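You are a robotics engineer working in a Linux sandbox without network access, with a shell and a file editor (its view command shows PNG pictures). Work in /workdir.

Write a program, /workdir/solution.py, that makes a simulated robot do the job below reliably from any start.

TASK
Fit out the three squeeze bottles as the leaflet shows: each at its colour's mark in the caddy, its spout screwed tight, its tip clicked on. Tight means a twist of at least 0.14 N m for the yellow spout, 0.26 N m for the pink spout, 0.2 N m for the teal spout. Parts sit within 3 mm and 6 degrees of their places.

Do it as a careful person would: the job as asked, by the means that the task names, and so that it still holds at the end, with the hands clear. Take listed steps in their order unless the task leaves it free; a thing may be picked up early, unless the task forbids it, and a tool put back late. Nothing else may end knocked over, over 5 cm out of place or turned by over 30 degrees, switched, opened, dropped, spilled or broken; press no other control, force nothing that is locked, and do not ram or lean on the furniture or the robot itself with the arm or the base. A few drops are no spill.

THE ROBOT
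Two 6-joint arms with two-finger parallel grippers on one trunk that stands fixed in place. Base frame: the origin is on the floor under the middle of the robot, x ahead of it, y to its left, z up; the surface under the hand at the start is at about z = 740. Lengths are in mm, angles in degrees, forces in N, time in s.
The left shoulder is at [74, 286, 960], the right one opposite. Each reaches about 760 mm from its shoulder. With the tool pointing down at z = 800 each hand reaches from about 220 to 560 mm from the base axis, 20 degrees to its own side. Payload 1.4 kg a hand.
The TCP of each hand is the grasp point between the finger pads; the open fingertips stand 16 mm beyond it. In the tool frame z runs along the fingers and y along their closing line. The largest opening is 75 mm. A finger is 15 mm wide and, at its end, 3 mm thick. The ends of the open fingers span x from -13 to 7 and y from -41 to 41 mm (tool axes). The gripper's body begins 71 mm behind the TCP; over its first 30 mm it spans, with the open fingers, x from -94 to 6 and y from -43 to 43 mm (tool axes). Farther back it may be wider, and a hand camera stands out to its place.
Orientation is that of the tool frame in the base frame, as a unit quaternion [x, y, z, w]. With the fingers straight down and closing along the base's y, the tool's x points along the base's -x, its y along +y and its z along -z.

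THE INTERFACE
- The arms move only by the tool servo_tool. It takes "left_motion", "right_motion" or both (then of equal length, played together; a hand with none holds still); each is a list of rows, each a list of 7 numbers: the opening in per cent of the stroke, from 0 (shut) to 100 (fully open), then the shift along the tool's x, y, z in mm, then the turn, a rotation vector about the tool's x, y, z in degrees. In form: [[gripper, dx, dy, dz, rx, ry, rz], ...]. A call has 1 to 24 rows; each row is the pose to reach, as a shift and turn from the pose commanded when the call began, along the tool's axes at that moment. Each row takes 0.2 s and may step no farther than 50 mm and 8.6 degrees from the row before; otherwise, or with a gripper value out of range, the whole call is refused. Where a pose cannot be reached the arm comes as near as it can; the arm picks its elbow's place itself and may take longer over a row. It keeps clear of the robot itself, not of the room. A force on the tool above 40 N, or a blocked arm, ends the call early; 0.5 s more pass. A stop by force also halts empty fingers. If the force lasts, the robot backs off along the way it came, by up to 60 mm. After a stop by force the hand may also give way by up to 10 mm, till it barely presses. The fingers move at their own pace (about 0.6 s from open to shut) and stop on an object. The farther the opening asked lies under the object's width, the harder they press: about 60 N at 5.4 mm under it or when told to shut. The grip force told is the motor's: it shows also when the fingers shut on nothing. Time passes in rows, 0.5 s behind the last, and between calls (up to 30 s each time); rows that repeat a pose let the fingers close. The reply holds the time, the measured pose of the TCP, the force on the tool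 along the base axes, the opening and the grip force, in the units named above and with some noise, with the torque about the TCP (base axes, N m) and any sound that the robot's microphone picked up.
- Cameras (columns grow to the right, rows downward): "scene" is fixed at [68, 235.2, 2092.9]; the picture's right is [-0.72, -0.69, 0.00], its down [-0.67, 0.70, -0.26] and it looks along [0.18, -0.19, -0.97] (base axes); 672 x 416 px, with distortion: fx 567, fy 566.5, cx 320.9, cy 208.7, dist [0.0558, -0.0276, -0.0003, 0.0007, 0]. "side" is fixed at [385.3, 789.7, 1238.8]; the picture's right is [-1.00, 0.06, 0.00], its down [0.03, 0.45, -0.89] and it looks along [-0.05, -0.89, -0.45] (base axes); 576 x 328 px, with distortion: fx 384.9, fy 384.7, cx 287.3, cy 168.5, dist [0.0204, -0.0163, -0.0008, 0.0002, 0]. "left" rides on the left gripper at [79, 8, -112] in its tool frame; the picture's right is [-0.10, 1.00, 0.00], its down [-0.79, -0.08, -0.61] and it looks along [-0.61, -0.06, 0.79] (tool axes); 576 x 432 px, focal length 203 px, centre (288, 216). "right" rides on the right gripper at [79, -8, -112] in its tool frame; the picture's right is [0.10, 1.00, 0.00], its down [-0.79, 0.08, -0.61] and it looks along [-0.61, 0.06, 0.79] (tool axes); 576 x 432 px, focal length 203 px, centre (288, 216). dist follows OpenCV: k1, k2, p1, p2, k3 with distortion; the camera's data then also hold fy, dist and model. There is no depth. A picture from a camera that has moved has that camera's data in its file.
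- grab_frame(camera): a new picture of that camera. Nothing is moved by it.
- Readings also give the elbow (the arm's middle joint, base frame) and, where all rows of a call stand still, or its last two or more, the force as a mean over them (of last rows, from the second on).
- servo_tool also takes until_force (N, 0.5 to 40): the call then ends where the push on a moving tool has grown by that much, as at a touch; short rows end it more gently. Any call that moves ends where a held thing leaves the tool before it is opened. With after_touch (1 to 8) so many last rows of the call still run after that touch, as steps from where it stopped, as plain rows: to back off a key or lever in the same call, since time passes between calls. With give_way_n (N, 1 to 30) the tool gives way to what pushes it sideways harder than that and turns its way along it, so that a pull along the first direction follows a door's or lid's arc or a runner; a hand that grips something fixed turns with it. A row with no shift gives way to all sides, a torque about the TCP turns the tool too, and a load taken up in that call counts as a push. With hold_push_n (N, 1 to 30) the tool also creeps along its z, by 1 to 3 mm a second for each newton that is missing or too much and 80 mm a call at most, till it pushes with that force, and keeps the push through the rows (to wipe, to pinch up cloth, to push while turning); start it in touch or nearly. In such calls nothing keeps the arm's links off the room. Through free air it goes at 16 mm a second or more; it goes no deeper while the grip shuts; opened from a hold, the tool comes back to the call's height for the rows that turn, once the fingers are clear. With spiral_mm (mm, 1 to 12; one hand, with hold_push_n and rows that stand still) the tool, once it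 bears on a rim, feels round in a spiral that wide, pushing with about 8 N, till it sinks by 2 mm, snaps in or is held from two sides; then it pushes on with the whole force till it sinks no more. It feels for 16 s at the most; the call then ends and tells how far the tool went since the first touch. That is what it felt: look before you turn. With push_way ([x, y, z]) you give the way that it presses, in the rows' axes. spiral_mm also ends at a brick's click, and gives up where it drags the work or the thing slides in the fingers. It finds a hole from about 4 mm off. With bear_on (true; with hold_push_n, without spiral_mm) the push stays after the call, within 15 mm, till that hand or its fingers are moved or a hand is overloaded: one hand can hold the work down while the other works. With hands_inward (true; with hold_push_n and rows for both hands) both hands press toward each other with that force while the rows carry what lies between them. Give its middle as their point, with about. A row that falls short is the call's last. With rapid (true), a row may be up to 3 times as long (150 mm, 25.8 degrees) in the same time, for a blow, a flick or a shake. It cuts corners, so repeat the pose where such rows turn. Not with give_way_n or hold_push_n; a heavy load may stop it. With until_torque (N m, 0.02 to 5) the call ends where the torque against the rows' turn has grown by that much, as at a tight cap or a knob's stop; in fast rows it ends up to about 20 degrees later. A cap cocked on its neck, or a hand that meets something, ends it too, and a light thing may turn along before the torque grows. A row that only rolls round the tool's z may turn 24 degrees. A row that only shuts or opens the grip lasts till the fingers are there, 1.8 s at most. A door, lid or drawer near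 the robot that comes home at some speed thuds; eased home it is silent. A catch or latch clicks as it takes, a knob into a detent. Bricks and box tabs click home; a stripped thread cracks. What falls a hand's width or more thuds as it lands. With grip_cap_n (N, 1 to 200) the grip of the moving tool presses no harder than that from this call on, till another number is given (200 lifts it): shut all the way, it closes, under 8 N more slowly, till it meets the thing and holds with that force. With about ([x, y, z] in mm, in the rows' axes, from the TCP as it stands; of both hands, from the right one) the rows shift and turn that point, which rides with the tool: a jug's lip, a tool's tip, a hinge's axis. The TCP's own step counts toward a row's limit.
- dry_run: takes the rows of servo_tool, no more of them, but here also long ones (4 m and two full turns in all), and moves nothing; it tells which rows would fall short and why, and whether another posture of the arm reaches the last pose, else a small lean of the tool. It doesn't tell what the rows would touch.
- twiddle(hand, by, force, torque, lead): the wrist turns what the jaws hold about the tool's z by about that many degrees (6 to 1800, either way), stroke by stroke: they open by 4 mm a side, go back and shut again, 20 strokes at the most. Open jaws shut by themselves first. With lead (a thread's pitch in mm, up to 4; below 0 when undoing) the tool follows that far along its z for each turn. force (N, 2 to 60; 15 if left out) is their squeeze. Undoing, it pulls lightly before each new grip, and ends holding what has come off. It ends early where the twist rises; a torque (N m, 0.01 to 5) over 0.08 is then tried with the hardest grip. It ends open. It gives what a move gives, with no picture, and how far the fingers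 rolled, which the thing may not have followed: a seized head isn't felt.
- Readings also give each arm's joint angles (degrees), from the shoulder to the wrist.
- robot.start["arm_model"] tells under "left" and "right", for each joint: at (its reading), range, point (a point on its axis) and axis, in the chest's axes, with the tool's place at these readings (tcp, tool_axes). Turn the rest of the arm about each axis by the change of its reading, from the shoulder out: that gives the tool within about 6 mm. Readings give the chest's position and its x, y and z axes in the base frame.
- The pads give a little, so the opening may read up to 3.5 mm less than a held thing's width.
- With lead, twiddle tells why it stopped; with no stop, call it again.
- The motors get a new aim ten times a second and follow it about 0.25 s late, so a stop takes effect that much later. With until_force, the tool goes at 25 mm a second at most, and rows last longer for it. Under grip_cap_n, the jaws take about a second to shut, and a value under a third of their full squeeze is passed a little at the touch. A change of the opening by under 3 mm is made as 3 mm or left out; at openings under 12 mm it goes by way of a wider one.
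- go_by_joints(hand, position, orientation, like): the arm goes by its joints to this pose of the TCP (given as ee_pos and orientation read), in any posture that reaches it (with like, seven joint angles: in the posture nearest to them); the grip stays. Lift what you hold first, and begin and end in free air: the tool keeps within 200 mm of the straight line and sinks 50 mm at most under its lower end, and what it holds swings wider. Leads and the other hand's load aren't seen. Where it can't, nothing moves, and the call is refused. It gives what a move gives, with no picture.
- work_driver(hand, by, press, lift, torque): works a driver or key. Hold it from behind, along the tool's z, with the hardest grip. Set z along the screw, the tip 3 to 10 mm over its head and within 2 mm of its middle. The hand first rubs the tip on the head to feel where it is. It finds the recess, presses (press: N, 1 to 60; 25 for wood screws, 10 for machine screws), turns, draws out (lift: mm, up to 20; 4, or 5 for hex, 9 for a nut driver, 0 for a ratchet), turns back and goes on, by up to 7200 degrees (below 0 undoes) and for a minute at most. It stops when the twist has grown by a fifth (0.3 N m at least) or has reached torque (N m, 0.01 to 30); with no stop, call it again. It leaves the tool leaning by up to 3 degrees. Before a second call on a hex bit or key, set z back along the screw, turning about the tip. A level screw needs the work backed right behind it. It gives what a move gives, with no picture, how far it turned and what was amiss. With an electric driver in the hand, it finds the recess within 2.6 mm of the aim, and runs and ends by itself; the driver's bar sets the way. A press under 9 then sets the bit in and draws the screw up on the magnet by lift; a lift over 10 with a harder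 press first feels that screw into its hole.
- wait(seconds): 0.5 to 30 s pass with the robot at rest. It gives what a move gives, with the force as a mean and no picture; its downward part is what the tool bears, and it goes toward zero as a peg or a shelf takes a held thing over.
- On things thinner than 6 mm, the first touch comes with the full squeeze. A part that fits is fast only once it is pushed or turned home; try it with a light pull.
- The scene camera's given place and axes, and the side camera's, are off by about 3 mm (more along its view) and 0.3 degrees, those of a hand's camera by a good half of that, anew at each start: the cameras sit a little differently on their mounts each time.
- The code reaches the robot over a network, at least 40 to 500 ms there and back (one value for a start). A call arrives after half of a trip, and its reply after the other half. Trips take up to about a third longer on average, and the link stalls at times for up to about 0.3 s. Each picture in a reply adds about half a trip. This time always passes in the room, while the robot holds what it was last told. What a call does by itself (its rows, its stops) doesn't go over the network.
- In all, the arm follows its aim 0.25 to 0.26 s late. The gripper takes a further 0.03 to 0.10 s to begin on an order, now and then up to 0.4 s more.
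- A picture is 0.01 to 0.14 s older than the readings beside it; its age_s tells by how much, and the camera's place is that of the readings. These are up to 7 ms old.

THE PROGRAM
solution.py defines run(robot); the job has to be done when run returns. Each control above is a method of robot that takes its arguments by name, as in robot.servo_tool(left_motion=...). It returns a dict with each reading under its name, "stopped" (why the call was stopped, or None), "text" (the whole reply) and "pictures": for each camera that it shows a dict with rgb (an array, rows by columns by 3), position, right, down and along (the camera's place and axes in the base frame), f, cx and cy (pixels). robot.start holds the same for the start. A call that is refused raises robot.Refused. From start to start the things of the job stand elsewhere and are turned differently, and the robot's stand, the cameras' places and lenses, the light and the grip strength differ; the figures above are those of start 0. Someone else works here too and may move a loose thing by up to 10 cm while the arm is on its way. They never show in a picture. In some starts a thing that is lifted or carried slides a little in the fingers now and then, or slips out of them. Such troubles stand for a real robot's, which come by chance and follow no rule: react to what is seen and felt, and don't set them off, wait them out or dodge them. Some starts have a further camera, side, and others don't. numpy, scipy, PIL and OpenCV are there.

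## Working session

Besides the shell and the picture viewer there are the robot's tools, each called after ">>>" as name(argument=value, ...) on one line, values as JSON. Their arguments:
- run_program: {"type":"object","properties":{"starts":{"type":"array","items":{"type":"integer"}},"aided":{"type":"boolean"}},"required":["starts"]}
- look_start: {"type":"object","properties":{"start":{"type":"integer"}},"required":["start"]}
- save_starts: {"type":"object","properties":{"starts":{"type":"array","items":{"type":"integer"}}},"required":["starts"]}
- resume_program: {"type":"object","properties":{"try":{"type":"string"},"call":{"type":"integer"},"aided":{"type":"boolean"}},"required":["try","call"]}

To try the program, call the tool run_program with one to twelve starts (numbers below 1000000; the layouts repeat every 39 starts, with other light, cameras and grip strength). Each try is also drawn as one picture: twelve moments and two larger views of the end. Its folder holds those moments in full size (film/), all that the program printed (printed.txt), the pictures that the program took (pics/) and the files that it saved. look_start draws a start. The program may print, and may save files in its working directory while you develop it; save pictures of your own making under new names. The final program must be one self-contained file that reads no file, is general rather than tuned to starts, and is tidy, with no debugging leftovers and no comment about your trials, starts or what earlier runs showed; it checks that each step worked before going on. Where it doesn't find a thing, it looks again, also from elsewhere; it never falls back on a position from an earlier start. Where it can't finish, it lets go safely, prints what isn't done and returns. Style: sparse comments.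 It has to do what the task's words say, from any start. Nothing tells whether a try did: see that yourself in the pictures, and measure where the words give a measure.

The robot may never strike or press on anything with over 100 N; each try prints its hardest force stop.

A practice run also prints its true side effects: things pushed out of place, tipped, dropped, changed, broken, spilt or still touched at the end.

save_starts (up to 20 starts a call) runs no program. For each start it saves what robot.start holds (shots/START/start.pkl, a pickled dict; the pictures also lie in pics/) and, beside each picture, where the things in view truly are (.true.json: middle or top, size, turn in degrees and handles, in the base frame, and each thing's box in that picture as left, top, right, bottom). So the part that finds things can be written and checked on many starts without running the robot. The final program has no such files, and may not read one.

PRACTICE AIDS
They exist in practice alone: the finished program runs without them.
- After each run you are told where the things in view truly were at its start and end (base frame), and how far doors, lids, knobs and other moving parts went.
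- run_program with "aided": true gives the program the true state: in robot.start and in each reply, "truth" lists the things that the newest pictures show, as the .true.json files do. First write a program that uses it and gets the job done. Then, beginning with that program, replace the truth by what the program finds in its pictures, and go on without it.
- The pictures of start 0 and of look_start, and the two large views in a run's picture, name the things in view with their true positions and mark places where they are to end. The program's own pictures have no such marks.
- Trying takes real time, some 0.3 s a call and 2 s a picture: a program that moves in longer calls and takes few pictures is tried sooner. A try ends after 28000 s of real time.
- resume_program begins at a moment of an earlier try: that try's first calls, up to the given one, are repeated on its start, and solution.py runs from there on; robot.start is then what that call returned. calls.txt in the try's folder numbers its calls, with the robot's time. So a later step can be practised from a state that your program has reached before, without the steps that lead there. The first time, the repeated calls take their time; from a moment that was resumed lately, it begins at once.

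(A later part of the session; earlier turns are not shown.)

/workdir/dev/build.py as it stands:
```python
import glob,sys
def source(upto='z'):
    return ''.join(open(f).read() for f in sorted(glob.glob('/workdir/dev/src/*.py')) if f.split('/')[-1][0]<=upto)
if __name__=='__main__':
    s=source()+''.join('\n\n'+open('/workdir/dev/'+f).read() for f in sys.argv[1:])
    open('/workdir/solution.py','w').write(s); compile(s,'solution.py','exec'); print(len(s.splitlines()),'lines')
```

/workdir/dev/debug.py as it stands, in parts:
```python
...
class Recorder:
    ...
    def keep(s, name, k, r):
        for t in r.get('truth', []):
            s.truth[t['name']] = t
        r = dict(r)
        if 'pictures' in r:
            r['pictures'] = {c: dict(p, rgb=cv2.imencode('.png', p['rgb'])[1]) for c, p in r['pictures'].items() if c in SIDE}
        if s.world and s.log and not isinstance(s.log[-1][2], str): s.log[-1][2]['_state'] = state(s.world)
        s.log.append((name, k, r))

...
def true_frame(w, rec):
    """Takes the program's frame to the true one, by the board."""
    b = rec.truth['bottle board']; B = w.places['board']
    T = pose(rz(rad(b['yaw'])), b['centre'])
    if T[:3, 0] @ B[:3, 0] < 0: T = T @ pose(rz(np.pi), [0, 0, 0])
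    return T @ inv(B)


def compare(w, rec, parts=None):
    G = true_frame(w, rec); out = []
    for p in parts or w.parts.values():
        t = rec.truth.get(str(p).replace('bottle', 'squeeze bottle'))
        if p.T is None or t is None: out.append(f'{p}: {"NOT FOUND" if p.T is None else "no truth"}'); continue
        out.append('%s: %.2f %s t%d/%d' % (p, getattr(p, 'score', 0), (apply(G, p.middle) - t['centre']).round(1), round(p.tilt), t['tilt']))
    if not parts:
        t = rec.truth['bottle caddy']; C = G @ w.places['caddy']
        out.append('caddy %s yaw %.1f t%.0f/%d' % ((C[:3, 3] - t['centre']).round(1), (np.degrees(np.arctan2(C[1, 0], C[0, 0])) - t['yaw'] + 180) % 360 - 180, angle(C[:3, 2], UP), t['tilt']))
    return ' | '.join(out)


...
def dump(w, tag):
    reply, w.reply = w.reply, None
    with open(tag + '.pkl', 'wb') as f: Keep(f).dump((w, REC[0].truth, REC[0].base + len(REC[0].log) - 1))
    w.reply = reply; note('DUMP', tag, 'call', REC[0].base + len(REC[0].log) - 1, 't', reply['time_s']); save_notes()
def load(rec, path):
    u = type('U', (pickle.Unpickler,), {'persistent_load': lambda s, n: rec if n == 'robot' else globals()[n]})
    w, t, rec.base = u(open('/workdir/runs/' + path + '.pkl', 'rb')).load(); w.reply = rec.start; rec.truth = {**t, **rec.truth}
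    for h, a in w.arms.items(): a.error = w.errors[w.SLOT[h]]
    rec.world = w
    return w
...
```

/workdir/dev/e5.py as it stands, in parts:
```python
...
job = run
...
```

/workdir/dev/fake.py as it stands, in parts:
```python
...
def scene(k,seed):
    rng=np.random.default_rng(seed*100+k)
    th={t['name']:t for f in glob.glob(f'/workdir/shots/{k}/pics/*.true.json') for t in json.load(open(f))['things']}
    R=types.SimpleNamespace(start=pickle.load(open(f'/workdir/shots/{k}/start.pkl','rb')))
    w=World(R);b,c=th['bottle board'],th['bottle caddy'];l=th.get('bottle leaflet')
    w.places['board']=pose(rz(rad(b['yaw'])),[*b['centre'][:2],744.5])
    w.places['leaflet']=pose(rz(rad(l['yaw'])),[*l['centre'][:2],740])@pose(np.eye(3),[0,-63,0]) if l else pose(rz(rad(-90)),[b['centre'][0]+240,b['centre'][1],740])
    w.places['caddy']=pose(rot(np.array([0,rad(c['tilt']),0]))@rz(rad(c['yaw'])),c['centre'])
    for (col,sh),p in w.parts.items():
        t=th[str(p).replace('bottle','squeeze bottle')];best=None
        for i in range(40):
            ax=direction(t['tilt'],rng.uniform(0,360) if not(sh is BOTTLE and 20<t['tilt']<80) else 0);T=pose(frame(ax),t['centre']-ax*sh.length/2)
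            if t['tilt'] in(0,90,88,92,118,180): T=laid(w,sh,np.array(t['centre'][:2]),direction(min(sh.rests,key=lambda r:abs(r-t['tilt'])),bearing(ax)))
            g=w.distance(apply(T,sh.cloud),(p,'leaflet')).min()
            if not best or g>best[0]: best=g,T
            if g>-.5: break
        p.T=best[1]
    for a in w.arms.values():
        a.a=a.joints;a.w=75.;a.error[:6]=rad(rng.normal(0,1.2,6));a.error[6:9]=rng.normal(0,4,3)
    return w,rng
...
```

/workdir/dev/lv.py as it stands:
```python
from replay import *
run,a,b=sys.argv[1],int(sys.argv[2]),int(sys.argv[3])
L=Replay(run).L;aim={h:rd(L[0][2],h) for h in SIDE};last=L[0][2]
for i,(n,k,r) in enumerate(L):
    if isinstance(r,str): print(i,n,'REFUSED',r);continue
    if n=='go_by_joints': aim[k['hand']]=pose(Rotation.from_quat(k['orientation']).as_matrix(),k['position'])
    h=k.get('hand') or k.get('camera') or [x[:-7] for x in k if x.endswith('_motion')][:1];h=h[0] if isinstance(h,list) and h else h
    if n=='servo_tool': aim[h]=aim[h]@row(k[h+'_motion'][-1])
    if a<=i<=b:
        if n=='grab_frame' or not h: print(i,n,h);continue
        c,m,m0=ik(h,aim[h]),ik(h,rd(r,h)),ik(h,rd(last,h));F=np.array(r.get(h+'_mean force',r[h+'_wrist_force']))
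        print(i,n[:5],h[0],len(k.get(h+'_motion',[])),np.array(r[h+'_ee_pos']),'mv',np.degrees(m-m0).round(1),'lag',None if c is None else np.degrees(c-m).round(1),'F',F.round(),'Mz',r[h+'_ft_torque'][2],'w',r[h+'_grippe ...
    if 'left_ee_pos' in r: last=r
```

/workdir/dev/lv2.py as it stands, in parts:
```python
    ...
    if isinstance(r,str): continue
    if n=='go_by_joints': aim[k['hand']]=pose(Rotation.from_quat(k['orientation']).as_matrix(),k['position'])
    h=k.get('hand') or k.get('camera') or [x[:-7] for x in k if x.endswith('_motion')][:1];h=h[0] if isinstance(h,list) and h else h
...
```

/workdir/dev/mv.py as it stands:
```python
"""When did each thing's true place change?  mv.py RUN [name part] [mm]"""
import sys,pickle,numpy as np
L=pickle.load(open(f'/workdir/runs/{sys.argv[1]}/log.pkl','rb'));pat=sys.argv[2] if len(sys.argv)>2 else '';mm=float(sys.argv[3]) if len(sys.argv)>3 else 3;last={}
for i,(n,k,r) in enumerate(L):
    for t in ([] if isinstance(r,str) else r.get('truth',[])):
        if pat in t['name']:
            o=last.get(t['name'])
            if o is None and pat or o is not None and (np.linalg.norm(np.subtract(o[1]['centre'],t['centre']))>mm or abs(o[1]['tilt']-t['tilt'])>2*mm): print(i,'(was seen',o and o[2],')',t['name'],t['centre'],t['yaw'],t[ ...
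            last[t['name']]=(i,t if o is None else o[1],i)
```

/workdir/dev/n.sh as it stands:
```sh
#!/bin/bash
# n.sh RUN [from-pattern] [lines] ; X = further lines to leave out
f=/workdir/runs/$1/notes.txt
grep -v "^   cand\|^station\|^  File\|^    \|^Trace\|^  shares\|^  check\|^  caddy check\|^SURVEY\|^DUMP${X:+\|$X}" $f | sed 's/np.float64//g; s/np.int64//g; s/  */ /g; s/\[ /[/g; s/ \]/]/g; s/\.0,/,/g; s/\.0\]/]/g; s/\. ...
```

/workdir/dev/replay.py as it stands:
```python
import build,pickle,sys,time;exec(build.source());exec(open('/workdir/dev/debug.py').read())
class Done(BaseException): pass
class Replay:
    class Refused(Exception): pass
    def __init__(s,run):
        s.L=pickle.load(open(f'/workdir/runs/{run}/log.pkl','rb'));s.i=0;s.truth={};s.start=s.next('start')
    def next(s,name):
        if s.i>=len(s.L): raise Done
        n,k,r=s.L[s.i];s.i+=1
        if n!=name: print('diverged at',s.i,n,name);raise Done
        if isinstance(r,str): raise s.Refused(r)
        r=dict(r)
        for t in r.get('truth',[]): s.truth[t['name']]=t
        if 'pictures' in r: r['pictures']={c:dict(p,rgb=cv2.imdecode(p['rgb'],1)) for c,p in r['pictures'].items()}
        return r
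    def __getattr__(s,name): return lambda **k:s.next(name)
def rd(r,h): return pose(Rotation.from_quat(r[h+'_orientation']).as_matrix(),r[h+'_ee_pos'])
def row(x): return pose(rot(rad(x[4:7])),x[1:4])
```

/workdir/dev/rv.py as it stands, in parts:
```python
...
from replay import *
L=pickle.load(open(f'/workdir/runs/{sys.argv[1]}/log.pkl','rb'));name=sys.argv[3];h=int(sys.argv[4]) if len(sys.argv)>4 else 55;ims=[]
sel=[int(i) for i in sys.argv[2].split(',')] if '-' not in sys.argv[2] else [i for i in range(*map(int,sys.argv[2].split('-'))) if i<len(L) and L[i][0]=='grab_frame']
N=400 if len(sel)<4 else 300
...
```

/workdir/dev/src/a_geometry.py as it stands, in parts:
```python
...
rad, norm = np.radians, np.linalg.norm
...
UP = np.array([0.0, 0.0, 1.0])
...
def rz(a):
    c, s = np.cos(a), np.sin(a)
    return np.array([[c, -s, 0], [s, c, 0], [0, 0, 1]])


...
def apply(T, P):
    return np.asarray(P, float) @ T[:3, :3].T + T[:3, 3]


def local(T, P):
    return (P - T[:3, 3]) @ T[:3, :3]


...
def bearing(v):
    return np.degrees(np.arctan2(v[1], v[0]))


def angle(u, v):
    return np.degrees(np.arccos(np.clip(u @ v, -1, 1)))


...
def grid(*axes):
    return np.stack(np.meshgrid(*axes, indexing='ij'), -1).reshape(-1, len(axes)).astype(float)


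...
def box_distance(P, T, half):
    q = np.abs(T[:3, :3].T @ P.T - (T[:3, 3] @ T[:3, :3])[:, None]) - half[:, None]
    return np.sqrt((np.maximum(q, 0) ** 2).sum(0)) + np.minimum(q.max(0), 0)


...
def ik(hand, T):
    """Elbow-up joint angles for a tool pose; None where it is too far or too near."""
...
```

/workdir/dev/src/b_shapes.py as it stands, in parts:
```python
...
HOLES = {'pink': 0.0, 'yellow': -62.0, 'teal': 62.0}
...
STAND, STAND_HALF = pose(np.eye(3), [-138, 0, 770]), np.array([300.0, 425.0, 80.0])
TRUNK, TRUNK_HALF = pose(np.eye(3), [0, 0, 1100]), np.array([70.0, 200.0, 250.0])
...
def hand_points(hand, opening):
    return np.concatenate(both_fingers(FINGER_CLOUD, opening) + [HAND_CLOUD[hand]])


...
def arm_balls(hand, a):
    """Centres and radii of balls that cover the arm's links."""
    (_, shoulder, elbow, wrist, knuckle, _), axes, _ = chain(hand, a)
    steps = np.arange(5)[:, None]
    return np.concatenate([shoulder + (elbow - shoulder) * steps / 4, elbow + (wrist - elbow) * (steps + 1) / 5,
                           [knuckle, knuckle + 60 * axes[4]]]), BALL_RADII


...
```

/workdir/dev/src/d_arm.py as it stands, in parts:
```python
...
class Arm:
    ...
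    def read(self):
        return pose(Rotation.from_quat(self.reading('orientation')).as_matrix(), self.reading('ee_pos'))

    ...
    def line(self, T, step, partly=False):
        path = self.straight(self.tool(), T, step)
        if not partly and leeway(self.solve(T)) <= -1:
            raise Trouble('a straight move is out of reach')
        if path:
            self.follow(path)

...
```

View /workdir/v1.png

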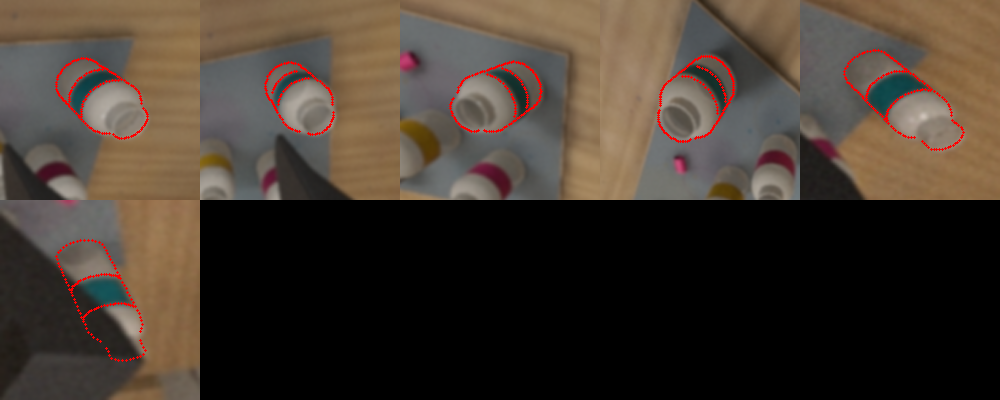

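```bash
cd /workdir/dev; cat > restate.py <<'EOF'
"""Replays a run with the same code and adds the states to its log."""
exec(open('/workdir/dev/replay.py').read())
run_=sys.argv[1];exec(open('/workdir/dev/'+sys.argv[2]).read());dump=save_notes=lambda *a:None
R=Replay(run_);rec=Recorder(R)
try: job(rec)
except Done: pass
for i,e in enumerate(rec.log):
    if not isinstance(e[2],str) and '_state' in e[2]: R.L[i][2]['_state']=e[2]['_state']
pickle.dump(R.L,open(f'/workdir/runs/{run_}/log.pkl','wb'));print(run_,len(rec.log),len(R.L))
EOF
export OMP_NUM_THREADS=1; (timeout 570 python restate.py 021_start16 e5.py & timeout 570 python restate.py 021_start18 e5.py; wait) 2>&1 | grep -v "^Trouble\|^Not"; python rv.py 021_start16 209,212,222 "pink spout"
```

```text
021_start18 404 404
021_start16 542 542
```

View /workdir/v1.png

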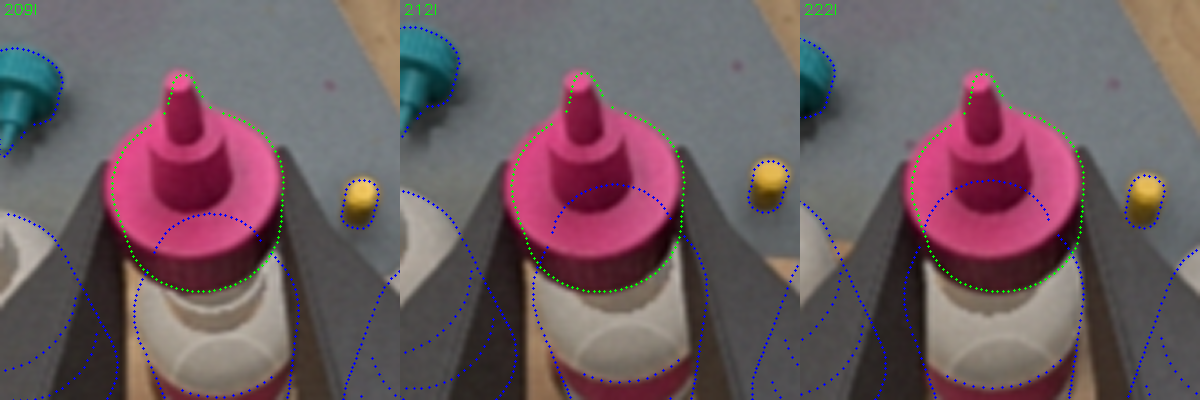

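```bash
cd /workdir/dev; cat > rel.py <<'EOF'
"""Believed against true offset of a held part from the one under it, in the tool's heading: rel.py RUN"""
from replay import *
L=pickle.load(open(f'/workdir/runs/{sys.argv[1]}/log.pkl','rb'));runs={}
for i,(n,k,r) in enumerate(L):
    if isinstance(r,str) or '_state' not in r or n!='grab_frame': continue
    T={t['name']:t for t in r.get('truth',[])};st=r['_state']
    for c in HOLES:
        for a,b,la,lb in (('spout','bottle',21,52.5),('tip','spout',9.45,21)):
            A,B=st['parts'].get(f'{c} {a}'),st['parts'].get(f'{c} {b}');ta,tb=T.get(f'{c} {a}'),T.get(f'{c} {b}'.replace('bottle','squeeze bottle'))
            if A is None or B is None or not ta or not tb or norm(A[:2,3]-B[:2,3])>8 or ta['tilt']>20: continue
            tool=st['tools'][k['camera']];H=rz(rad(bearing(tool[:3,1])-90))
            e=(np.subtract(ta['centre'],tb['centre'])-(apply(A,UP*la)-apply(B,UP*lb)))@H
            eb=(np.array(tb['centre'])-apply(B,UP*lb))@H
            runs.setdefault((c,a,k['camera'],round(angle(-tool[:3,2],UP)/10)*10),[]).append([i,*e,ta['tilt'],angle(A[:3,2],UP),tb['tilt'],*eb])
for key,v in runs.items():
    v=np.array(v);print(key,'calls %d-%d n%d'%(v[0,0],v[-1,0],len(v)),'true-believed fwd,left,up',v[:,1:4].mean(0).round(1),'sd',v[:,1:4].std(0).round(1),'tilt true/bel/under',v[:,4:7].mean(0).round(1),'under err',v[:,7:].mean(0).round(1))
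EOF
python rel.py 021_start16; python rel.py 021_start18;  echo == 18; X="^fitted\|^loose\|^held" ./n.sh 021_start18 "MOVE pspout" 36
```

```text
('pink', 'spout', 'left', 60) calls 209-212 n2 true-believed fwd,left,up [ 2.2 -1.3  3. ] sd [0.2 0.2 0.2] tilt true/bel/under [1.  1.8 0. ] under err [ 0.5  3.5 -0.5]
('pink', 'spout', 'left', 70) calls 220-274 n15 true-believed fwd,left,up [ 2.9 -0.3  1.3] sd [0.6 0.8 1.2] tilt true/bel/under [2.7 2.1 0.2] under err [-0.5  3.2 -0. ]
('yellow', 'spout', 'right', 60) calls 320-405 n13 true-believed fwd,left,up [ 1.9 -2.4 -0.2] sd [0.9 0.7 1.5] tilt true/bel/under [2.  1.9 0.4] under err [-2.2 -1.5 -0. ]
('yellow', 'spout', 'right', 70) calls 354-396 n4 true-believed fwd,left,up [ 1.  -2.3 -0.2] sd [0.4 0.4 0.9] tilt true/bel/under [4.  3.7 0.2] under err [-1.9 -1.7 -0.3]
('yellow', 'spout', 'right', 20) calls 454-454 n1 true-believed fwd,left,up [-0.5 -0.1  0.4] sd [0. 0. 0.] tilt true/bel/under [1.  4.2 0. ] under err [-1.6  3.3 -0.5]
('yellow', 'spout', 'right', 10) calls 461-527 n16 true-believed fwd,left,up [-0.5 -0.5 -0.6] sd [1.2 0.4 0.9] tilt true/bel/under [4.6 1.6 0.6] under err [-0.7  3.6 -0.1]
('pink', 'spout', 'right', 60) calls 174-194 n6 true-believed fwd,left,up [3.2 0.2 0.7] sd [0.7 0.4 1.1] tilt true/bel/under [1.  0.9 0.2] under err [-4.4  5.  -0.2]
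('pink', 'spout', 'right', 70) calls 198-246 n11 true-believed fwd,left,up [3.4 0.1 0.2] sd [1.1 1.2 1. ] tilt true/bel/under [3.1 2.4 0.4] under err [-4.6  4.8  0. ]
('yellow', 'spout', 'right', 70) calls 320-390 n9 true-believed fwd,left,up [3.6 1.5 2.4] sd [1.  0.7 0.8] tilt true/bel/under [1.6 1.3 0.4] under err [-2.3 -6.2 -0.2]
('yellow', 'spout', 'right', 80) calls 348-377 n8 true-believed fwd,left,up [3.5 1.9 1.9] sd [0.4 0.6 1.2] tilt true/bel/under [2.1 1.7 0.8] under err [-1.8 -6.5  0. ]
== 18
MOVE pspout last right -64 [0 0 11.5] [450 -245 775] l25 > [451 -61 869] l-63 cost 4.36 call 157 true [452, -236, 765] y67 t90
gripped pspout 0.58 30.40 55.4
put pspout 0 miss 0.84 tilt 0.72 h 12.14 5.80 8.20 [1.4 1.2] true [456, -49, 883] y-78 t1 true [455, -46, 810] y137 t0
put pspout 1 miss 0.29 tilt 0.58 h 12.39 5.92 9.14 [0.1 1.4] true [456, -49, 883] y-78 t1 true [455, -46, 810] y137 t1
put pspout 2 miss 0.41 tilt 0.87 h 14.00 5.10 8.34 [0.1 0.9] true [456, -48, 883] y-77 t3 true [455, -46, 810] y137 t1
put pspout 3 miss 0.75 tilt 1.62 h 11.79 4.91 7.77 [0.3 1.9] true [456, -50, 883] y-77 t4 true [456, -46, 810] y138 t1
put pspout 4 miss 0.94 tilt 0.47 h 11.78 8.29 8.29 [0.4 0.8] true [453, -49, 884] y-77 t3 true [455, -46, 810] y138 t1
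put pspout 5 miss 0.35 tilt 0.86 h 11.78 4.83 7.84 [0.5 0.9] true [457, -49, 883] y-77 t3 true [456, -46, 810] y139 t1
put pspout 6 miss 1.17 tilt 1.19 h 12.64 5.82 10.17 [2.5 0.6] true [458, -48, 883] y-78 t3 true [455, -47, 810] y139 t0
put pspout 7 miss 0.79 tilt 0.30 h 12.88 6.38 9.27 [0.3 1.9] true [459, -54, 883] y-78 t2 true [455, -46, 810] y139 t0
TROUBLE the pspout does not go on call 247 carry_out
down pspout 0.93 740.77 118.52
TROUBLE the pspout is not where it was call 257 set_down
blockers
MOVE yspout last right -72 [0 0 8.5] [471 -386 763] l46 > [388 -21 865] l-72 cost 3.98 call 306 true [474, -380, 752] y-127 t118
gripped yspout 0.77 30.40 55.9
put yspout 0 miss 0.41 tilt 0.34 h 12.08 5.40 6.29 [0.7 1.8] true [396, -19, 883] y110 t0 true [399, -21, 810] y151 t1
put yspout 1 miss 0.33 tilt 0.43 h 12.26 4.67 7.06 [1.3 0.9] true [396, -19, 883] y110 t1 true [399, -21, 810] y151 t1
put yspout 2 miss 1.19 tilt 0.50 h 13.18 4.37 7.36 [0.2 1.8] true [395, -19, 883] y110 t2 true [399, -20, 810] y151 t2
put yspout 3 miss 0.24 tilt 0.87 h 11.83 5.12 6.77 [2.1 1.4] true [396, -17, 883] y110 t2 true [399, -21, 810] y152 t1
put yspout 4 miss 0.35 tilt 1.11 h 12.87 3.86 6.21 [0.7 1.1] true [396, -17, 883] y110 t2 true [399, -20, 810] y152 t1
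put yspout 5 miss 0.54 tilt 0.75 h 12.57 5.88 8.25 [1 2.6] true [395, -18, 883] y110 t2 true [399, -20, 810] y152 t2
put yspout 6 miss 0.39 tilt 0.27 h 11.56 5.23 7.30 [0.4 2.6] true [399, -20, 884] y109 t2 true [399, -20, 810] y152 t2
put yspout 7 miss 0.31 tilt 0.31 h 12.24 4.19 6.38 [0.8 1.3] true [394, -16, 883] y110 t2 true [399, -22, 809] y152 t0
TROUBLE the yspout does not go on call 391 carry_out
down yspout 0.60 740.13 118.19
TROUBLE the yspout is not where it was call 400 set_down
```

```bash
cd /workdir/dev; X="^fitted\|^loose" ./n.sh 021_start16 "" 27 | cut -c1-150; python rv.py 021_start16 454,461,470,479 "yellow spout"; python lv2.py 021_start16 454 472 "yellow spout" "yellow squeeze bottle" | sed 's/lag.*w /w /'
```

```text
TROUBLE the yspout does not go on call 406 carry_out
held yspout 0.71 [0.6 1] [-0.3 -0.1 -0.1] [0 0 0.1]
down yspout 0.83 749.49 23.26
blockers
MOVE yspout last right 16 [0 0 11.5] [358 -178 770] l16 > [485 -44 875] l16 cost 2.33 call 439 true [357, -175, 770] y-65 t0
gripped yspout 1.03 30.20 54.4
held yspout 0.61 [0.7 0.9] [1.9 0.2 1] [0.2 -5.6 -0.1]
held yspout 0.66 [0.7 0.9] [-0.2 -0.1 -0.1] [0.2 1.8 -0]
held yspout 0.52 [0.7 0.9] [0 0 0] [-0.3 -0.9 0.1]
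put yspout 0 miss 1.46 tilt 0.24 h 14.96 10.20 10.20 [2.7 1.4] true [488, -40, 884] y-66 t5 true [486, -40, 810] y179 t1
held yspout 0.63 [0.7 0.9] [-0 0 -0] [0.2 -0.6 -0]
put yspout 1 miss 0.45 tilt 0.31 h 10.69 11.81 11.81 [2.3 1.3] true [486, -41, 884] y-67 t5 true [487, -40, 810] y179 t2
held yspout 0.59 [0.7 0.9] [-0 0 -0] [-0.1 -0.4 0]
put yspout 2 miss 0.67 tilt 1.69 h 10.96 8.46 8.46 [1.4 1.1] true [488, -40, 882] y-65 t5 true [486, -41, 809] y179 t0
held yspout 0.55 [0.7 0.9] [0 0.1 0] [-0.1 -0.1 0]
put yspout 3 miss 0.75 tilt 1.12 h 13.07 10.61 10.61 [4.4 1.7] true [489, -40, 884] y-65 t5 true [487, -40, 810] y179 t2
held yspout 0.56 [0.7 0.9] [0 -0 0] [0.1 0.3 -0]
put yspout 4 miss 0.50 tilt 0.71 h 10.89 10.84 10.84 [2.9 2.3] true [487, -39, 884] y-67 t5 true [487, -40, 810] y179 t2
held yspout 0.53 [0.7 1] [-0 -0.1 -0] [0.1 -0 -0]
put yspout 5 miss 0.53 tilt 0.72 h 10.62 10.07 10.07 [3.4 1.8] true [490, -41, 884] y-65 t4 true [487, -40, 810] y179 t2
held yspout 0.59 [0.7 0.9] [-0 0 -0] [-0.2 0 0]
put yspout 6 miss 0.37 tilt 1.90 h 13.90 8.41 8.41 [1.6 0.7] true [489, -39, 882] y-68 t4 true [485, -41, 809] y179 t0
held yspout 0.54 [0.7 0.9] [0 0 0] [-0.3 -0.1 0]
put yspout 7 miss 1.02 tilt 0.94 h 14.79 10.21 10.21 [3.6 1.9] true [487, -41, 884] y-68 t5 true [486, -41, 810] y179 t1
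TROUBLE the yspout does not go on call 528 carry_out
held yspout 0.61 [0.7 0.9] [0.3 0 0.2] [-0.1 0.8 0]
down yspout 4.99 750.06 0.95
454 pic r [484 -42 901] y-67 t1 [485 -41 809] y178 t0
455 se r 5 p 488.5 -40.2 896.2 mv -0.6 7.9 -13.7 9.3 1.1 0.6 w 30.2 [488 -40 896] y-66 t4 [485 -41 809] y178 t0  
456 se r 4 p 487.1 -39.0 896.7 mv 0.1 0.1 -0.4 0.4 -0.0 -1.7 w 30.2 [487 -39 896] y-68 t4 [485 -41 809] y178 t0  
457 se r 3 p 488.1 -39.1 898.2 mv -0.0 0.1 -0.5 0.2 0.0 0.7 w 30.2 [487 -39 898] y-67 t4 [485 -41 809] y178 t0  
458 se r 3 p 484.2 -41.0 890.4 mv 0.1 1.2 -0.6 1.2 -0.0 0.1 w 30.2 [484 -41 890] y-67 t5 [485 -41 809] y178 t0  
459 se r 3 p 486.6 -39.8 893.8 mv 0.0 -0.2 -0.4 -0.2 0.0 0.5 w 30.2 [486 -40 893] y-67 t5 [485 -41 809] y178 t0  
460 se r 3 p 491.3 -37.3 897.4 mv -0.0 0.2 -1.2 -0.3 -0.0 -0.1 w 30.2 [491 -38 897] y-67 t3 [485 -41 809] y178 t0  
461 pic r [491 -38 897] y-67 t3 [485 -41 809] y178 t0
462 se r 4 p 485.2 -41.3 885.5 mv -0.0 1.5 -0.3 1.5 -0.0 -0.0 w 30.2 [485 -41 885] y-67 t6 [485 -41 809] y178 t0  
463 se r 3 p 486.4 -39.3 888.9 mv 0.1 -0.0 -0.7 0.1 -0.0 -0.5 w 30.2 [486 -40 888] y-67 t5 [485 -41 809] y178 t0  
464 se r 4 p 485.2 -41.2 891.4 mv -0.0 0.1 -0.8 1.1 -0.0 1.2 w 30.2 [485 -42 891] y-66 t6 [485 -41 809] y178 t0  
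465 se r 3 p 487.2 -39.2 890.8 mv 0.0 -0.3 0.8 -1.2 -0.0 -0.4 w 30.2 [487 -40 891] y-66 t5 [485 -41 809] y178 t0  
466 se r 3 p 487.8 -39.3 889.4 mv 0.0 0.1 0.0 -0.2 0.1 0.8 w 30.2 [488 -40 889] y-66 t5 [485 -41 809] y178 t0  
467 se r 8 p 488.2 -39.3 884.6 mv -0.0 -0.8 2.7 -2.1 -0.1 -0.1 w 30.2 [488 -40 884] y-66 t5 [486 -40 810] y179 t1  
468 pic r [488 -40 884] y-66 t5 [486 -40 810] y179 t1
469 se r 5 p 490.2 -37.3 891.2 mv 0.1 0.8 -3.0 1.6 0.1 0.0 w 30.2 [490 -39 891] y-66 t4 [485 -41 809] y179 t0  
470 pic r [490 -39 891] y-66 t4 [485 -41 809] y179 t0
471 se r 4 p 488.3 -37.6 890.7 mv -0.0 -0.3 0.7 -0.1 -0.0 -1.2 w 30.2 [489 -39 891] y-67 t5 [485 -41 809] y179 t0  
472 se r 4 p 484.2 -40.3 885.1 mv -0.0 -0.4 2.1 -0.5 0.0 -0.0 w 30.2 [484 -41 884] y-67 t6 [486 -41 810] y179 t1  
```

View /workdir/v1.png

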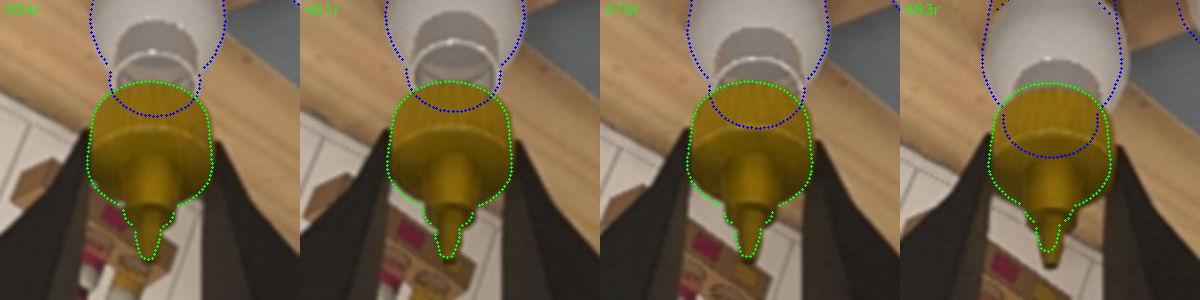

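```bash
cd /workdir/dev; S='s/lag.*w /w /'; python lv2.py 021_start18 250 258 "pink spout" | sed "$S"; python lv2.py 021_start18 393 401 "yellow spout" | sed "$S"; echo == 2;  X="^fitted\|^held\|^blockers" ./n.sh 021_start2 "MOVE" 14; python mv.py 021_start2 "yellow tip" 4 | cut -c1-90 | head -20
```

```text
250 se r 24 p 328.9 14.0 933.8 mv 17.8 -18.7 13.0 -14.0 -6.0 72.6 w 30.4 [322  10 925] y-47 t83  
251 se r 19 p 233.9 56.7 794.5 mv 20.9 6.9 14.8 -16.8 -7.6 87.7 w 30.4 [242  44 775] y-74 t117  
252 pic r [242  43 774] y-74 t117
253 se r 8 p 226.9 56.6 771.3 mv 0.9 3.8 1.4 -5.5 -0.6 -1.3 w 30.4 [236  43 751] y-74 t117  
254 se r 3 p 228.6 56.1 772.8 mv -0.4 -0.1 0.0 -0.1 0.6 0.2 w 30.4 [235  44 752] y-73 t117  
255 se r 2 p 228.6 56.4 773.1 mv 0.0 -0.0 0.0 -0.0 0.1 0.5 w 40.4 [211 115  56] y26 t132  {'heard': 'thud, thud'}
256 se r 10 p 252.1 24.9 803.1 mv -6.6 -5.9 -1.7 15.7 2.6 10.7 w 40.4 [ 566 -217   16] y126 t90  
257 pic r [ 582 -239   16] y126 t90
258 pic l [ 614 -284   16] y-54 t90
393 se r 7 p 378.6 -6.5 908.2 mv 0.0 -3.0 -0.0 2.2 -0.0 0.8 w 30.4 [394 -16 915] y110 t2  
394 se r 24 p 265.7 6.8 810.6 mv -16.0 -33.0 40.1 -48.7 99.3 7.0 w 30.4 [273 -13 797] y13 t102  
395 se r 11 p 227.2 54.4 789.3 mv 3.8 3.9 6.2 -19.8 11.8 -6.4 w 30.4 [238  35 772] y-1 t116  
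396 pic r [238  35 772] y-1 t116
397 se r 8 p 227.1 60.2 770.3 mv 0.4 3.8 0.2 -4.8 0.5 1.0 w 30.4 [239  41 753] y-1 t117  
398 se r 2 p 227.1 60.2 770.2 mv -0.0 0.0 -0.0 0.0 0.0 0.1 w 40.8 [294 114  17] y-89 t108  {'heard': 'thud'}
399 se r 10 p 248.1 32.3 808.5 mv -5.4 -7.5 -0.5 12.1 1.4 6.8 w 40.8 [255 132  12] y62 t118  
400 pic r [255 132  12] y62 t118
401 se r 9 p 263.8 8.4 838.5 mv -4.7 -5.1 -1.5 10.1 1.2 5.8 w 40.8 [255 132  12] y62 t118  
== 2
MOVE ytip via right 12 [0 0 8] [409 -10 769] l12 > [309 -61 760] l12 cost 0.78 call 25 true [405, -10, 758] y-90 t0
loose ytip 0.37 [1 0.8] [0.5 -0.9 0.2] 0.00
loose ytip 0.15 [1 1] [0.9 1.3 0] 0.00
TROUBLE the ytip is not where it was call 28 sight
MOVE ytip via left 12 [0 0 8] [409 -8 769] l12 > [294 -59 760] l12 cost 0.94 call 52 true [405, -10, 758] y-90 t0
loose ytip 0.31 [1 1] [-0.7 0.5 0.3] 0.01
loose ytip 0.30 [1 1] [1.1 -0.9 -0] 0.01
gripped ytip 0.77 11.90 30.3
MOVE ytip via left 3 [1.7 0 8.4] [409 -8 769] l12 > [251 -46 760] l3 cost 0.48 call 65 true [405, -9, 783] y-90 t0
down ytip 1.59 739.02 0.07
loose ytip 0.02 [1 0] [1.1 0.4 0] 0.00
TROUBLE the ytip is not where it was call 73 set_down
MOVE ttip via right 102 [-2.5 0 12.5] [424 44 767] l12 > [307 -60 758] l12 cost 2.21 call 120 true [421, 45, 755] y-56 t90
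loose ttip 0.46 [1 1] [0.1 0.9 -0.5] 1.11
loose ttip 0.49 [1 1] [0.2 0.1 -0.4] 2.34
0 (was seen None ) yellow tip [405.0, -10.0, 758.0] -90.0 0
63 (was seen 62 ) yellow tip [405.0, -9.0, 783.0] -90.0 0
65 (was seen 64 ) yellow tip [245.0, -41.0, 770.0] -109.0 10
67 (was seen 66 ) yellow tip [244.0, -42.0, 750.0] -109.0 8
71 (was seen 70 ) yellow tip [240.0, -41.0, 748.0] -107.0 24
72 (was seen 71 ) yellow tip [210.0, 26.0, 52.0] 153.0 88
```

```bash
cd /workdir/dev; cat > t31.py <<'EOF'
import build,pickle,json,glob,sys;exec(build.source('c'))
ims=[]
for k in map(int,sys.argv[1:]):
    st=pickle.load(open(f'/workdir/shots/{k}/start.pkl','rb'));p=st['pictures']['scene']
    th={t['name']:t for f in glob.glob(f'/workdir/shots/{k}/pics/*.true.json') for t in json.load(open(f))['things']};b=th['bottle board']
    R=np.array([p['right'],p['down'],p['along']]);K=np.array([[p['f'],0,p['cx']],[0,p.get('fy',p['f']),p['cy']],[0,0,1]])
    P=grid(np.arange(1000,0,-4.),np.arange(700,-700,-4.),[740]).reshape(250,350,3)
    uv=cv2.projectPoints(((P-p['position'])@R.T).reshape(-1,3),np.zeros(3),np.zeros(3),K,np.array(p.get('dist',np.zeros(5)),float))[0].reshape(250,350,2).astype(np.float32)
    im=cv2.remap(p['rgb'],uv[...,0],uv[...,1],cv2.INTER_LINEAR)[...,::-1].copy()
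    for x in range(100,1000,100): cv2.line(im,(0,(1000-x)//4),(8,(1000-x)//4),(0,255,0));cv2.putText(im,str(x),(9,(1000-x)//4+3),0,.3,(0,255,0))
    cv2.putText(im,'%d: %d,%d y%d'%(k,*b['centre'][:2],b['yaw']),(90,12),0,.45,(0,0,255));ims.append(im)
cv2.imwrite('/workdir/v1.png',np.vstack([np.hstack(ims[i:i+4]) for i in range(0,len(ims),4)]))
EOF
python t31.py 0 2 16 33 18 3 7 31 26 35 13 22
```

```text
(no output)
```

View /workdir/v1.png

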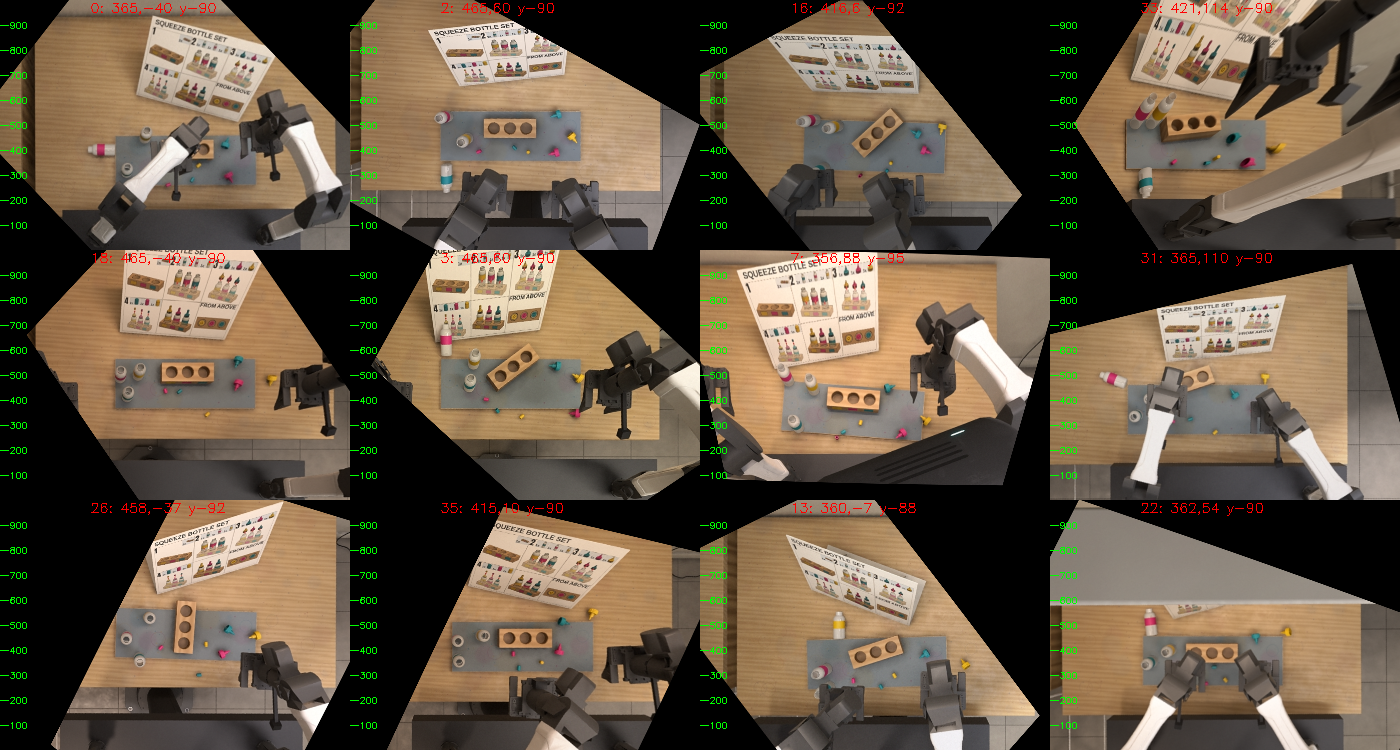

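```bash
cd /workdir/dev; for s in 0 33 12; do echo == $s; X="^fitted\|^held\|^blockers\|^put\|^left" W=150 ./n.sh 021_start$s "" 300 | grep -B3 "^TROUBLE" | grep -v "^--"; done
```

```text
== 0
MOVE pspout last right -64 [0 0 8.5] [298 -208 773] l28 > [381 -36 866] l-63 cost 5.07 call 137 true [291, -210, 765] y-63 t90
loose pspout 0.78 [1 1] [0.5 0.6 -0.2] 0.37
STOPPED None ["row 3 (row 3: the arm would meet the robot's body; short by 4.0 mm and 0.0 degrees)"]
TROUBLE the right arm was stopped call 141 line
MOVE pspout last right -64 [0 0 8.5] [298 -208 772] l28 > [381 -36 866] l-63 cost 5.05 call 167 true [291, -210, 765] y-63 t90
loose pspout 0.72 [1 1] [0.6 0.5 -0.3] 0.18
STOPPED None ["row 3 (row 3: the arm would meet the robot's body; short by 5.0 mm and 0.0 degrees)"]
TROUBLE the right arm was stopped call 169 line
MOVE pspout last right -64 [0 0 8.5] [298 -208 772] l28 > [381 -36 866] l-63 cost 5.04 call 196 true [291, -210, 765] y-63 t90
loose pspout 0.75 [1 1] [0.4 0.5 -0.3] 0.32
STOPPED None ["row 3 (row 3: the arm would meet the robot's body; short by 4.0 mm and 0.0 degrees)"]
TROUBLE the right arm was stopped call 198 line
loose yspout 0.59 [1 0.8] [1.1 -4.8 -0] 0.26
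loose yspout 0.58 [1 0.5] [0.4 -0.4 -0.1] 0.43
gripped yspout 4.09 30.40 59.5
TROUBLE the yspout does not go on call 336 carry_out
== 33
loose ytip 0.41 [1 1] [-3 2.6 -0] 0.01
MOVE ttip via left 90 [0 0 11] [341 75 766] l0 > [358 150 766] l0 cost 1.44 call 46 true [344, 79, 755] y12 t88
loose ttip 0.02 [1 0] [0.1 0 0.1] 0.04
TROUBLE the ttip is not where it was call 47 sight
loose tbottle 0.50 [1 0.2] [-0.1 0.3 0] 0.05
gripped tbottle 0.44 41.80 24.7
STOPPED stopped in row 7 (left hand): the held thing left the tool; the commanded pose is now the measured one []
TROUBLE the left arm was stopped call 179 line
loose tbottle 0.48 [1 0.7] [0.2 -0.5 0.4] 0.45
loose tbottle 0.53 [1 0.3] [-0 -0.1 0] 0.11
gripped tbottle 0.88 41.80 25.5
TROUBLE a straight move is out of reach call 282 put_on
MOVE pspout via right -51 [-1.9 0 7.6] [337 -75 772] l26 > [242 -120 762] l-26 cost 3.67 call 367 true [336, -79, 790] y-19 t90
down pspout 4.46 743.03 27.10
loose pspout 0.10 [1 0.4] [2.4 0.2 0] 0.00
TROUBLE the pspout is not where it was call 375 set_down
== 12
loose pbottle 0.38 [1 0.7] [-0.7 -0.6 0.5] 0.17
loose pbottle 0.26 [1 0.5] [1.5 -0 0.4] 0.34
loose pbottle 0.32 [1 0] [-0.2 0.2 0] 0.05
TROUBLE the pbottle is not where it was call 53 sight
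MOVE pbottle last left -50 [0 0 4] [511 316 764] l40 > [455 14 826] l-50 cost 3.65 call 78 true [505, 298, 761] y179 t90
loose pbottle 0.43 [1 0.7] [-1 -0.7 0.2] 0.68
loose pbottle 0.30 [1 0.1] [2.3 0.4 0.1] 1.23
TROUBLE the pbottle is not where it was call 82 sight
loose pbottle 0.37 [1 0.7] [-1.2 -2 0.2] 0.65
loose pbottle 0.41 [1 0.7] [1.2 1.1 0.2] 1.00
loose pbottle 0.38 [1 0] [1.4 -0.7 0.3] 0.34
TROUBLE the pbottle is not where it was call 113 sight
gripped tbottle 0.50 41.80 22.1
down tbottle 1.91 741.13 89.48
loose tbottle 0.02 [1 0] [-6.8 1.6 0.2] 5.55
TROUBLE the tbottle is not where it was call 188 set_down
```

```bash
cd /workdir/dev; export OMP_NUM_THREADS=1; (timeout 570 python restate.py 021_start12 e5.py; timeout 570 python restate.py 021_start2 e5.py) 2>&1 | grep -v "^Trouble\|^Not" & timeout 570 python restate.py 021_start33 e5.py 2>&1 | grep -v "^Trouble\|^Not"; wait; python rv.py 021_start12 49,51,53,82 "pink bottle" 100; cp ../v1.png a.png; python rv.py 021_start2 26,28,53,55 "yellow tip" 25; python -c "
import cv2,numpy as np;cv2.imwrite('/workdir/v1.png',np.vstack([cv2.imread('a.png'),cv2.imread('/workdir/v1.png')]))"; python lv2.py 021_start33 174 181 "teal squeeze bottle" | sed 's/lag.*w /w /'; python lv.py 021_start0 139 141 | cut -c1-260; python mv.py 021_start33 "teal tip" 3 | head -4
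```

```text
021_start33 377 377
021_start12 192 192
021_start2 353 353
174 se l 9 p 390.7 314.3 783.2 mv -0.1 15.0 -4.0 -11.2 -0.3 -1.3 w 64.7 [414 315 771] y92 t90  
175 pic l [414 315 771] y92 t90
176 se l 6 p 397.2 317.0 772.2 mv 0.6 3.9 -1.4 -2.3 -0.3 0.3 w 64.7 [414 315 771] y92 t90  
177 se l 4 p 397.4 316.6 772.5 mv -0.0 -0.1 -0.1 0.1 0.1 0.6 w 64.7 [414 315 771] y92 t90  
178 se l 2 p 397.4 316.5 772.5 mv 0.1 0.0 -0.0 0.0 -0.2 0.2 w 41.8 [414 316 770] y92 t90  
179 se l 7 p 403.0 316.3 805.0 mv -0.2 -7.4 -1.4 7.1 0.2 0.0 w the measured one'}
180 go l 0 p 404.3 316.5 806.5 mv -0.0 -0.2 0.1 -0.3 0.1 -0.0 w 0.0 [414 315 770] y93 t90  
181 se l 2 p 404.4 316.5 806.5 mv -0.0 0.0 -0.0 0.0 0.0 0.0 w 0.0 [414 315 770] y93 t90  
139 servo r 22 [ 281.3 -222.   816.1] mv [ 46.9  -1.9  60.4 -69.1  22.   11.5] lag [ 0.2 -0.7  0.6 -0.7  0.7  0.7] F [ 2. -1. -1.] Mz -0.01 w 48.1  
140 grab_frame right
141 servo r 8 [ 282.8 -217.   798.5] mv [ 1.4  5.1  0.6 -5.3 -0.7 -1.5] lag [ 1.8  6.1  0.7 -7.  -1.4 -1.9] F [-0. -2.  1.] Mz 0.03 w 48.1  {'right hand out of reach, approached as far as the arm can': "row 3 (row 3: the arm would meet the robot's body; short 
0 (was seen None ) teal tip [341.0, 78.0, 755.0] 11.0 90
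34 (was seen 33 ) teal tip [344.0, 79.0, 755.0] 12.0 88
46 (was seen 45 ) teal tip [381.0, -4.0, 755.0] 17.0 90
```

View /workdir/v1.png

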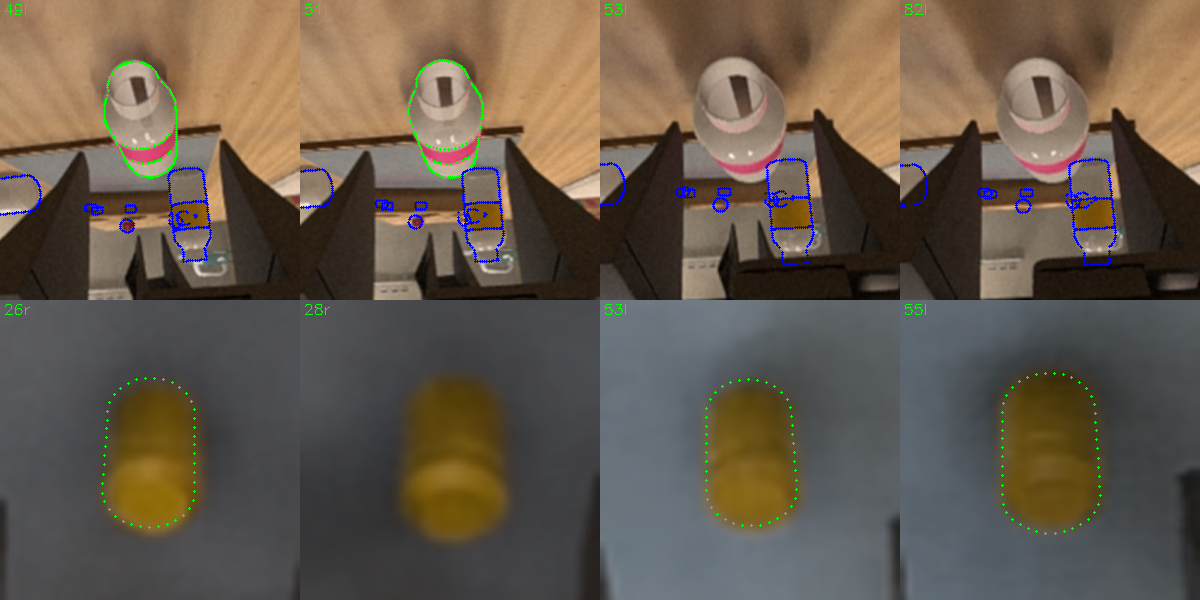

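```bash
cd /workdir/dev; cat > redump.py <<'EOF'
"""Replays a run with the same code and dumps the world after these calls: redump.py RUN eN.py a,b"""
exec(open('/workdir/dev/replay.py').read())
run_=sys.argv[1];exec(open('/workdir/dev/'+sys.argv[2]).read());real=dump;dump=save_notes=lambda *a:None;at=[int(x) for x in sys.argv[3].split(',')]
R=Replay(run_);rec=Recorder(R);nxt=R.next
def hooked(name):
    if R.i-1 in at:
        w=rec.world;real(w,f'/workdir/runs/{run_}/c{R.i-1}');print('dumped',R.i-1,[(h,str(a.held)) for h,a in w.arms.items()])
        if R.i-1==max(at): raise Done
    return nxt(name)
R.next=hooked
try: job(rec)
except Done: pass
EOF
export OMP_NUM_THREADS=1; (timeout 570 python redump.py 021_start16 e5.py 209,454 & timeout 570 python redump.py 021_start18 e5.py 174; wait) 2>&1 | grep -v "^Trouble\|^Not"; sed -n '208,211p' ../runs/021_start16/calls.txt | cut -c1-100
cat > t32.py <<'EOF'
from replay import *
L=Replay('021_start0').L
for i in (141,169,198):
    T=rd(L[i][2],'right');P=apply(T,hand_points('right',48));d=box_distance(P,STAND,STAND_HALF);a=ik('right',T);c,r=arm_balls('right',a)
    print(d.min(),P[d.argmin()],local(T,P[d.argmin()]),(box_distance(c,STAND,STAND_HALF)-r).round(),(box_distance(c,TRUNK,TRUNK_HALF)-r).round(),np.degrees(a))
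EOF
python t32.py
```

```text
dumped 174 [('left', 'None'), ('right', 'pink spout')]
dumped 209 [('left', 'pink spout'), ('right', 'None')]
dumped 454 [('left', 'None'), ('right', 'yellow spout')]
208 384.9 s servo_tool
209 385.0 s grab_frame
210 386.7 s servo_tool
211 387.9 s servo_tool
7.267589989862403 [ 165.34 -282.98  856.46] [  98.    5. -109.] [ 62. 128. 194. 260. 326. 287. 255. 217. 185. 160. 120. 173.] [ 50.  50.  50.  50.  50.  57.  79. 101. 126. 153. 178. 227.] [  7.74   2.04  61.51 -83.82  20.83   9.68]
6.815047383938523 [ 165.38 -283.63  855.92] [  98.    5. -109.] [ 62. 128. 194. 260. 326. 288. 255. 218. 185. 159. 119. 173.] [ 50.  50.  50.  50.  50.  56.  77.  99. 124. 151. 176. 226.] [  7.78   1.42  61.94 -84.3   20.66   9.91]
8.169008963170315 [ 166.5  -283.4   856.82] [  98.    5. -109.] [ 62. 128. 194. 260. 326. 287. 255. 218. 185. 161. 121. 174.] [ 50.  50.  50.  50.  50.  57.  79. 101. 127. 154. 179. 228.] [  7.89   2.24  61.17 -83.54  20.61   9.95]
```

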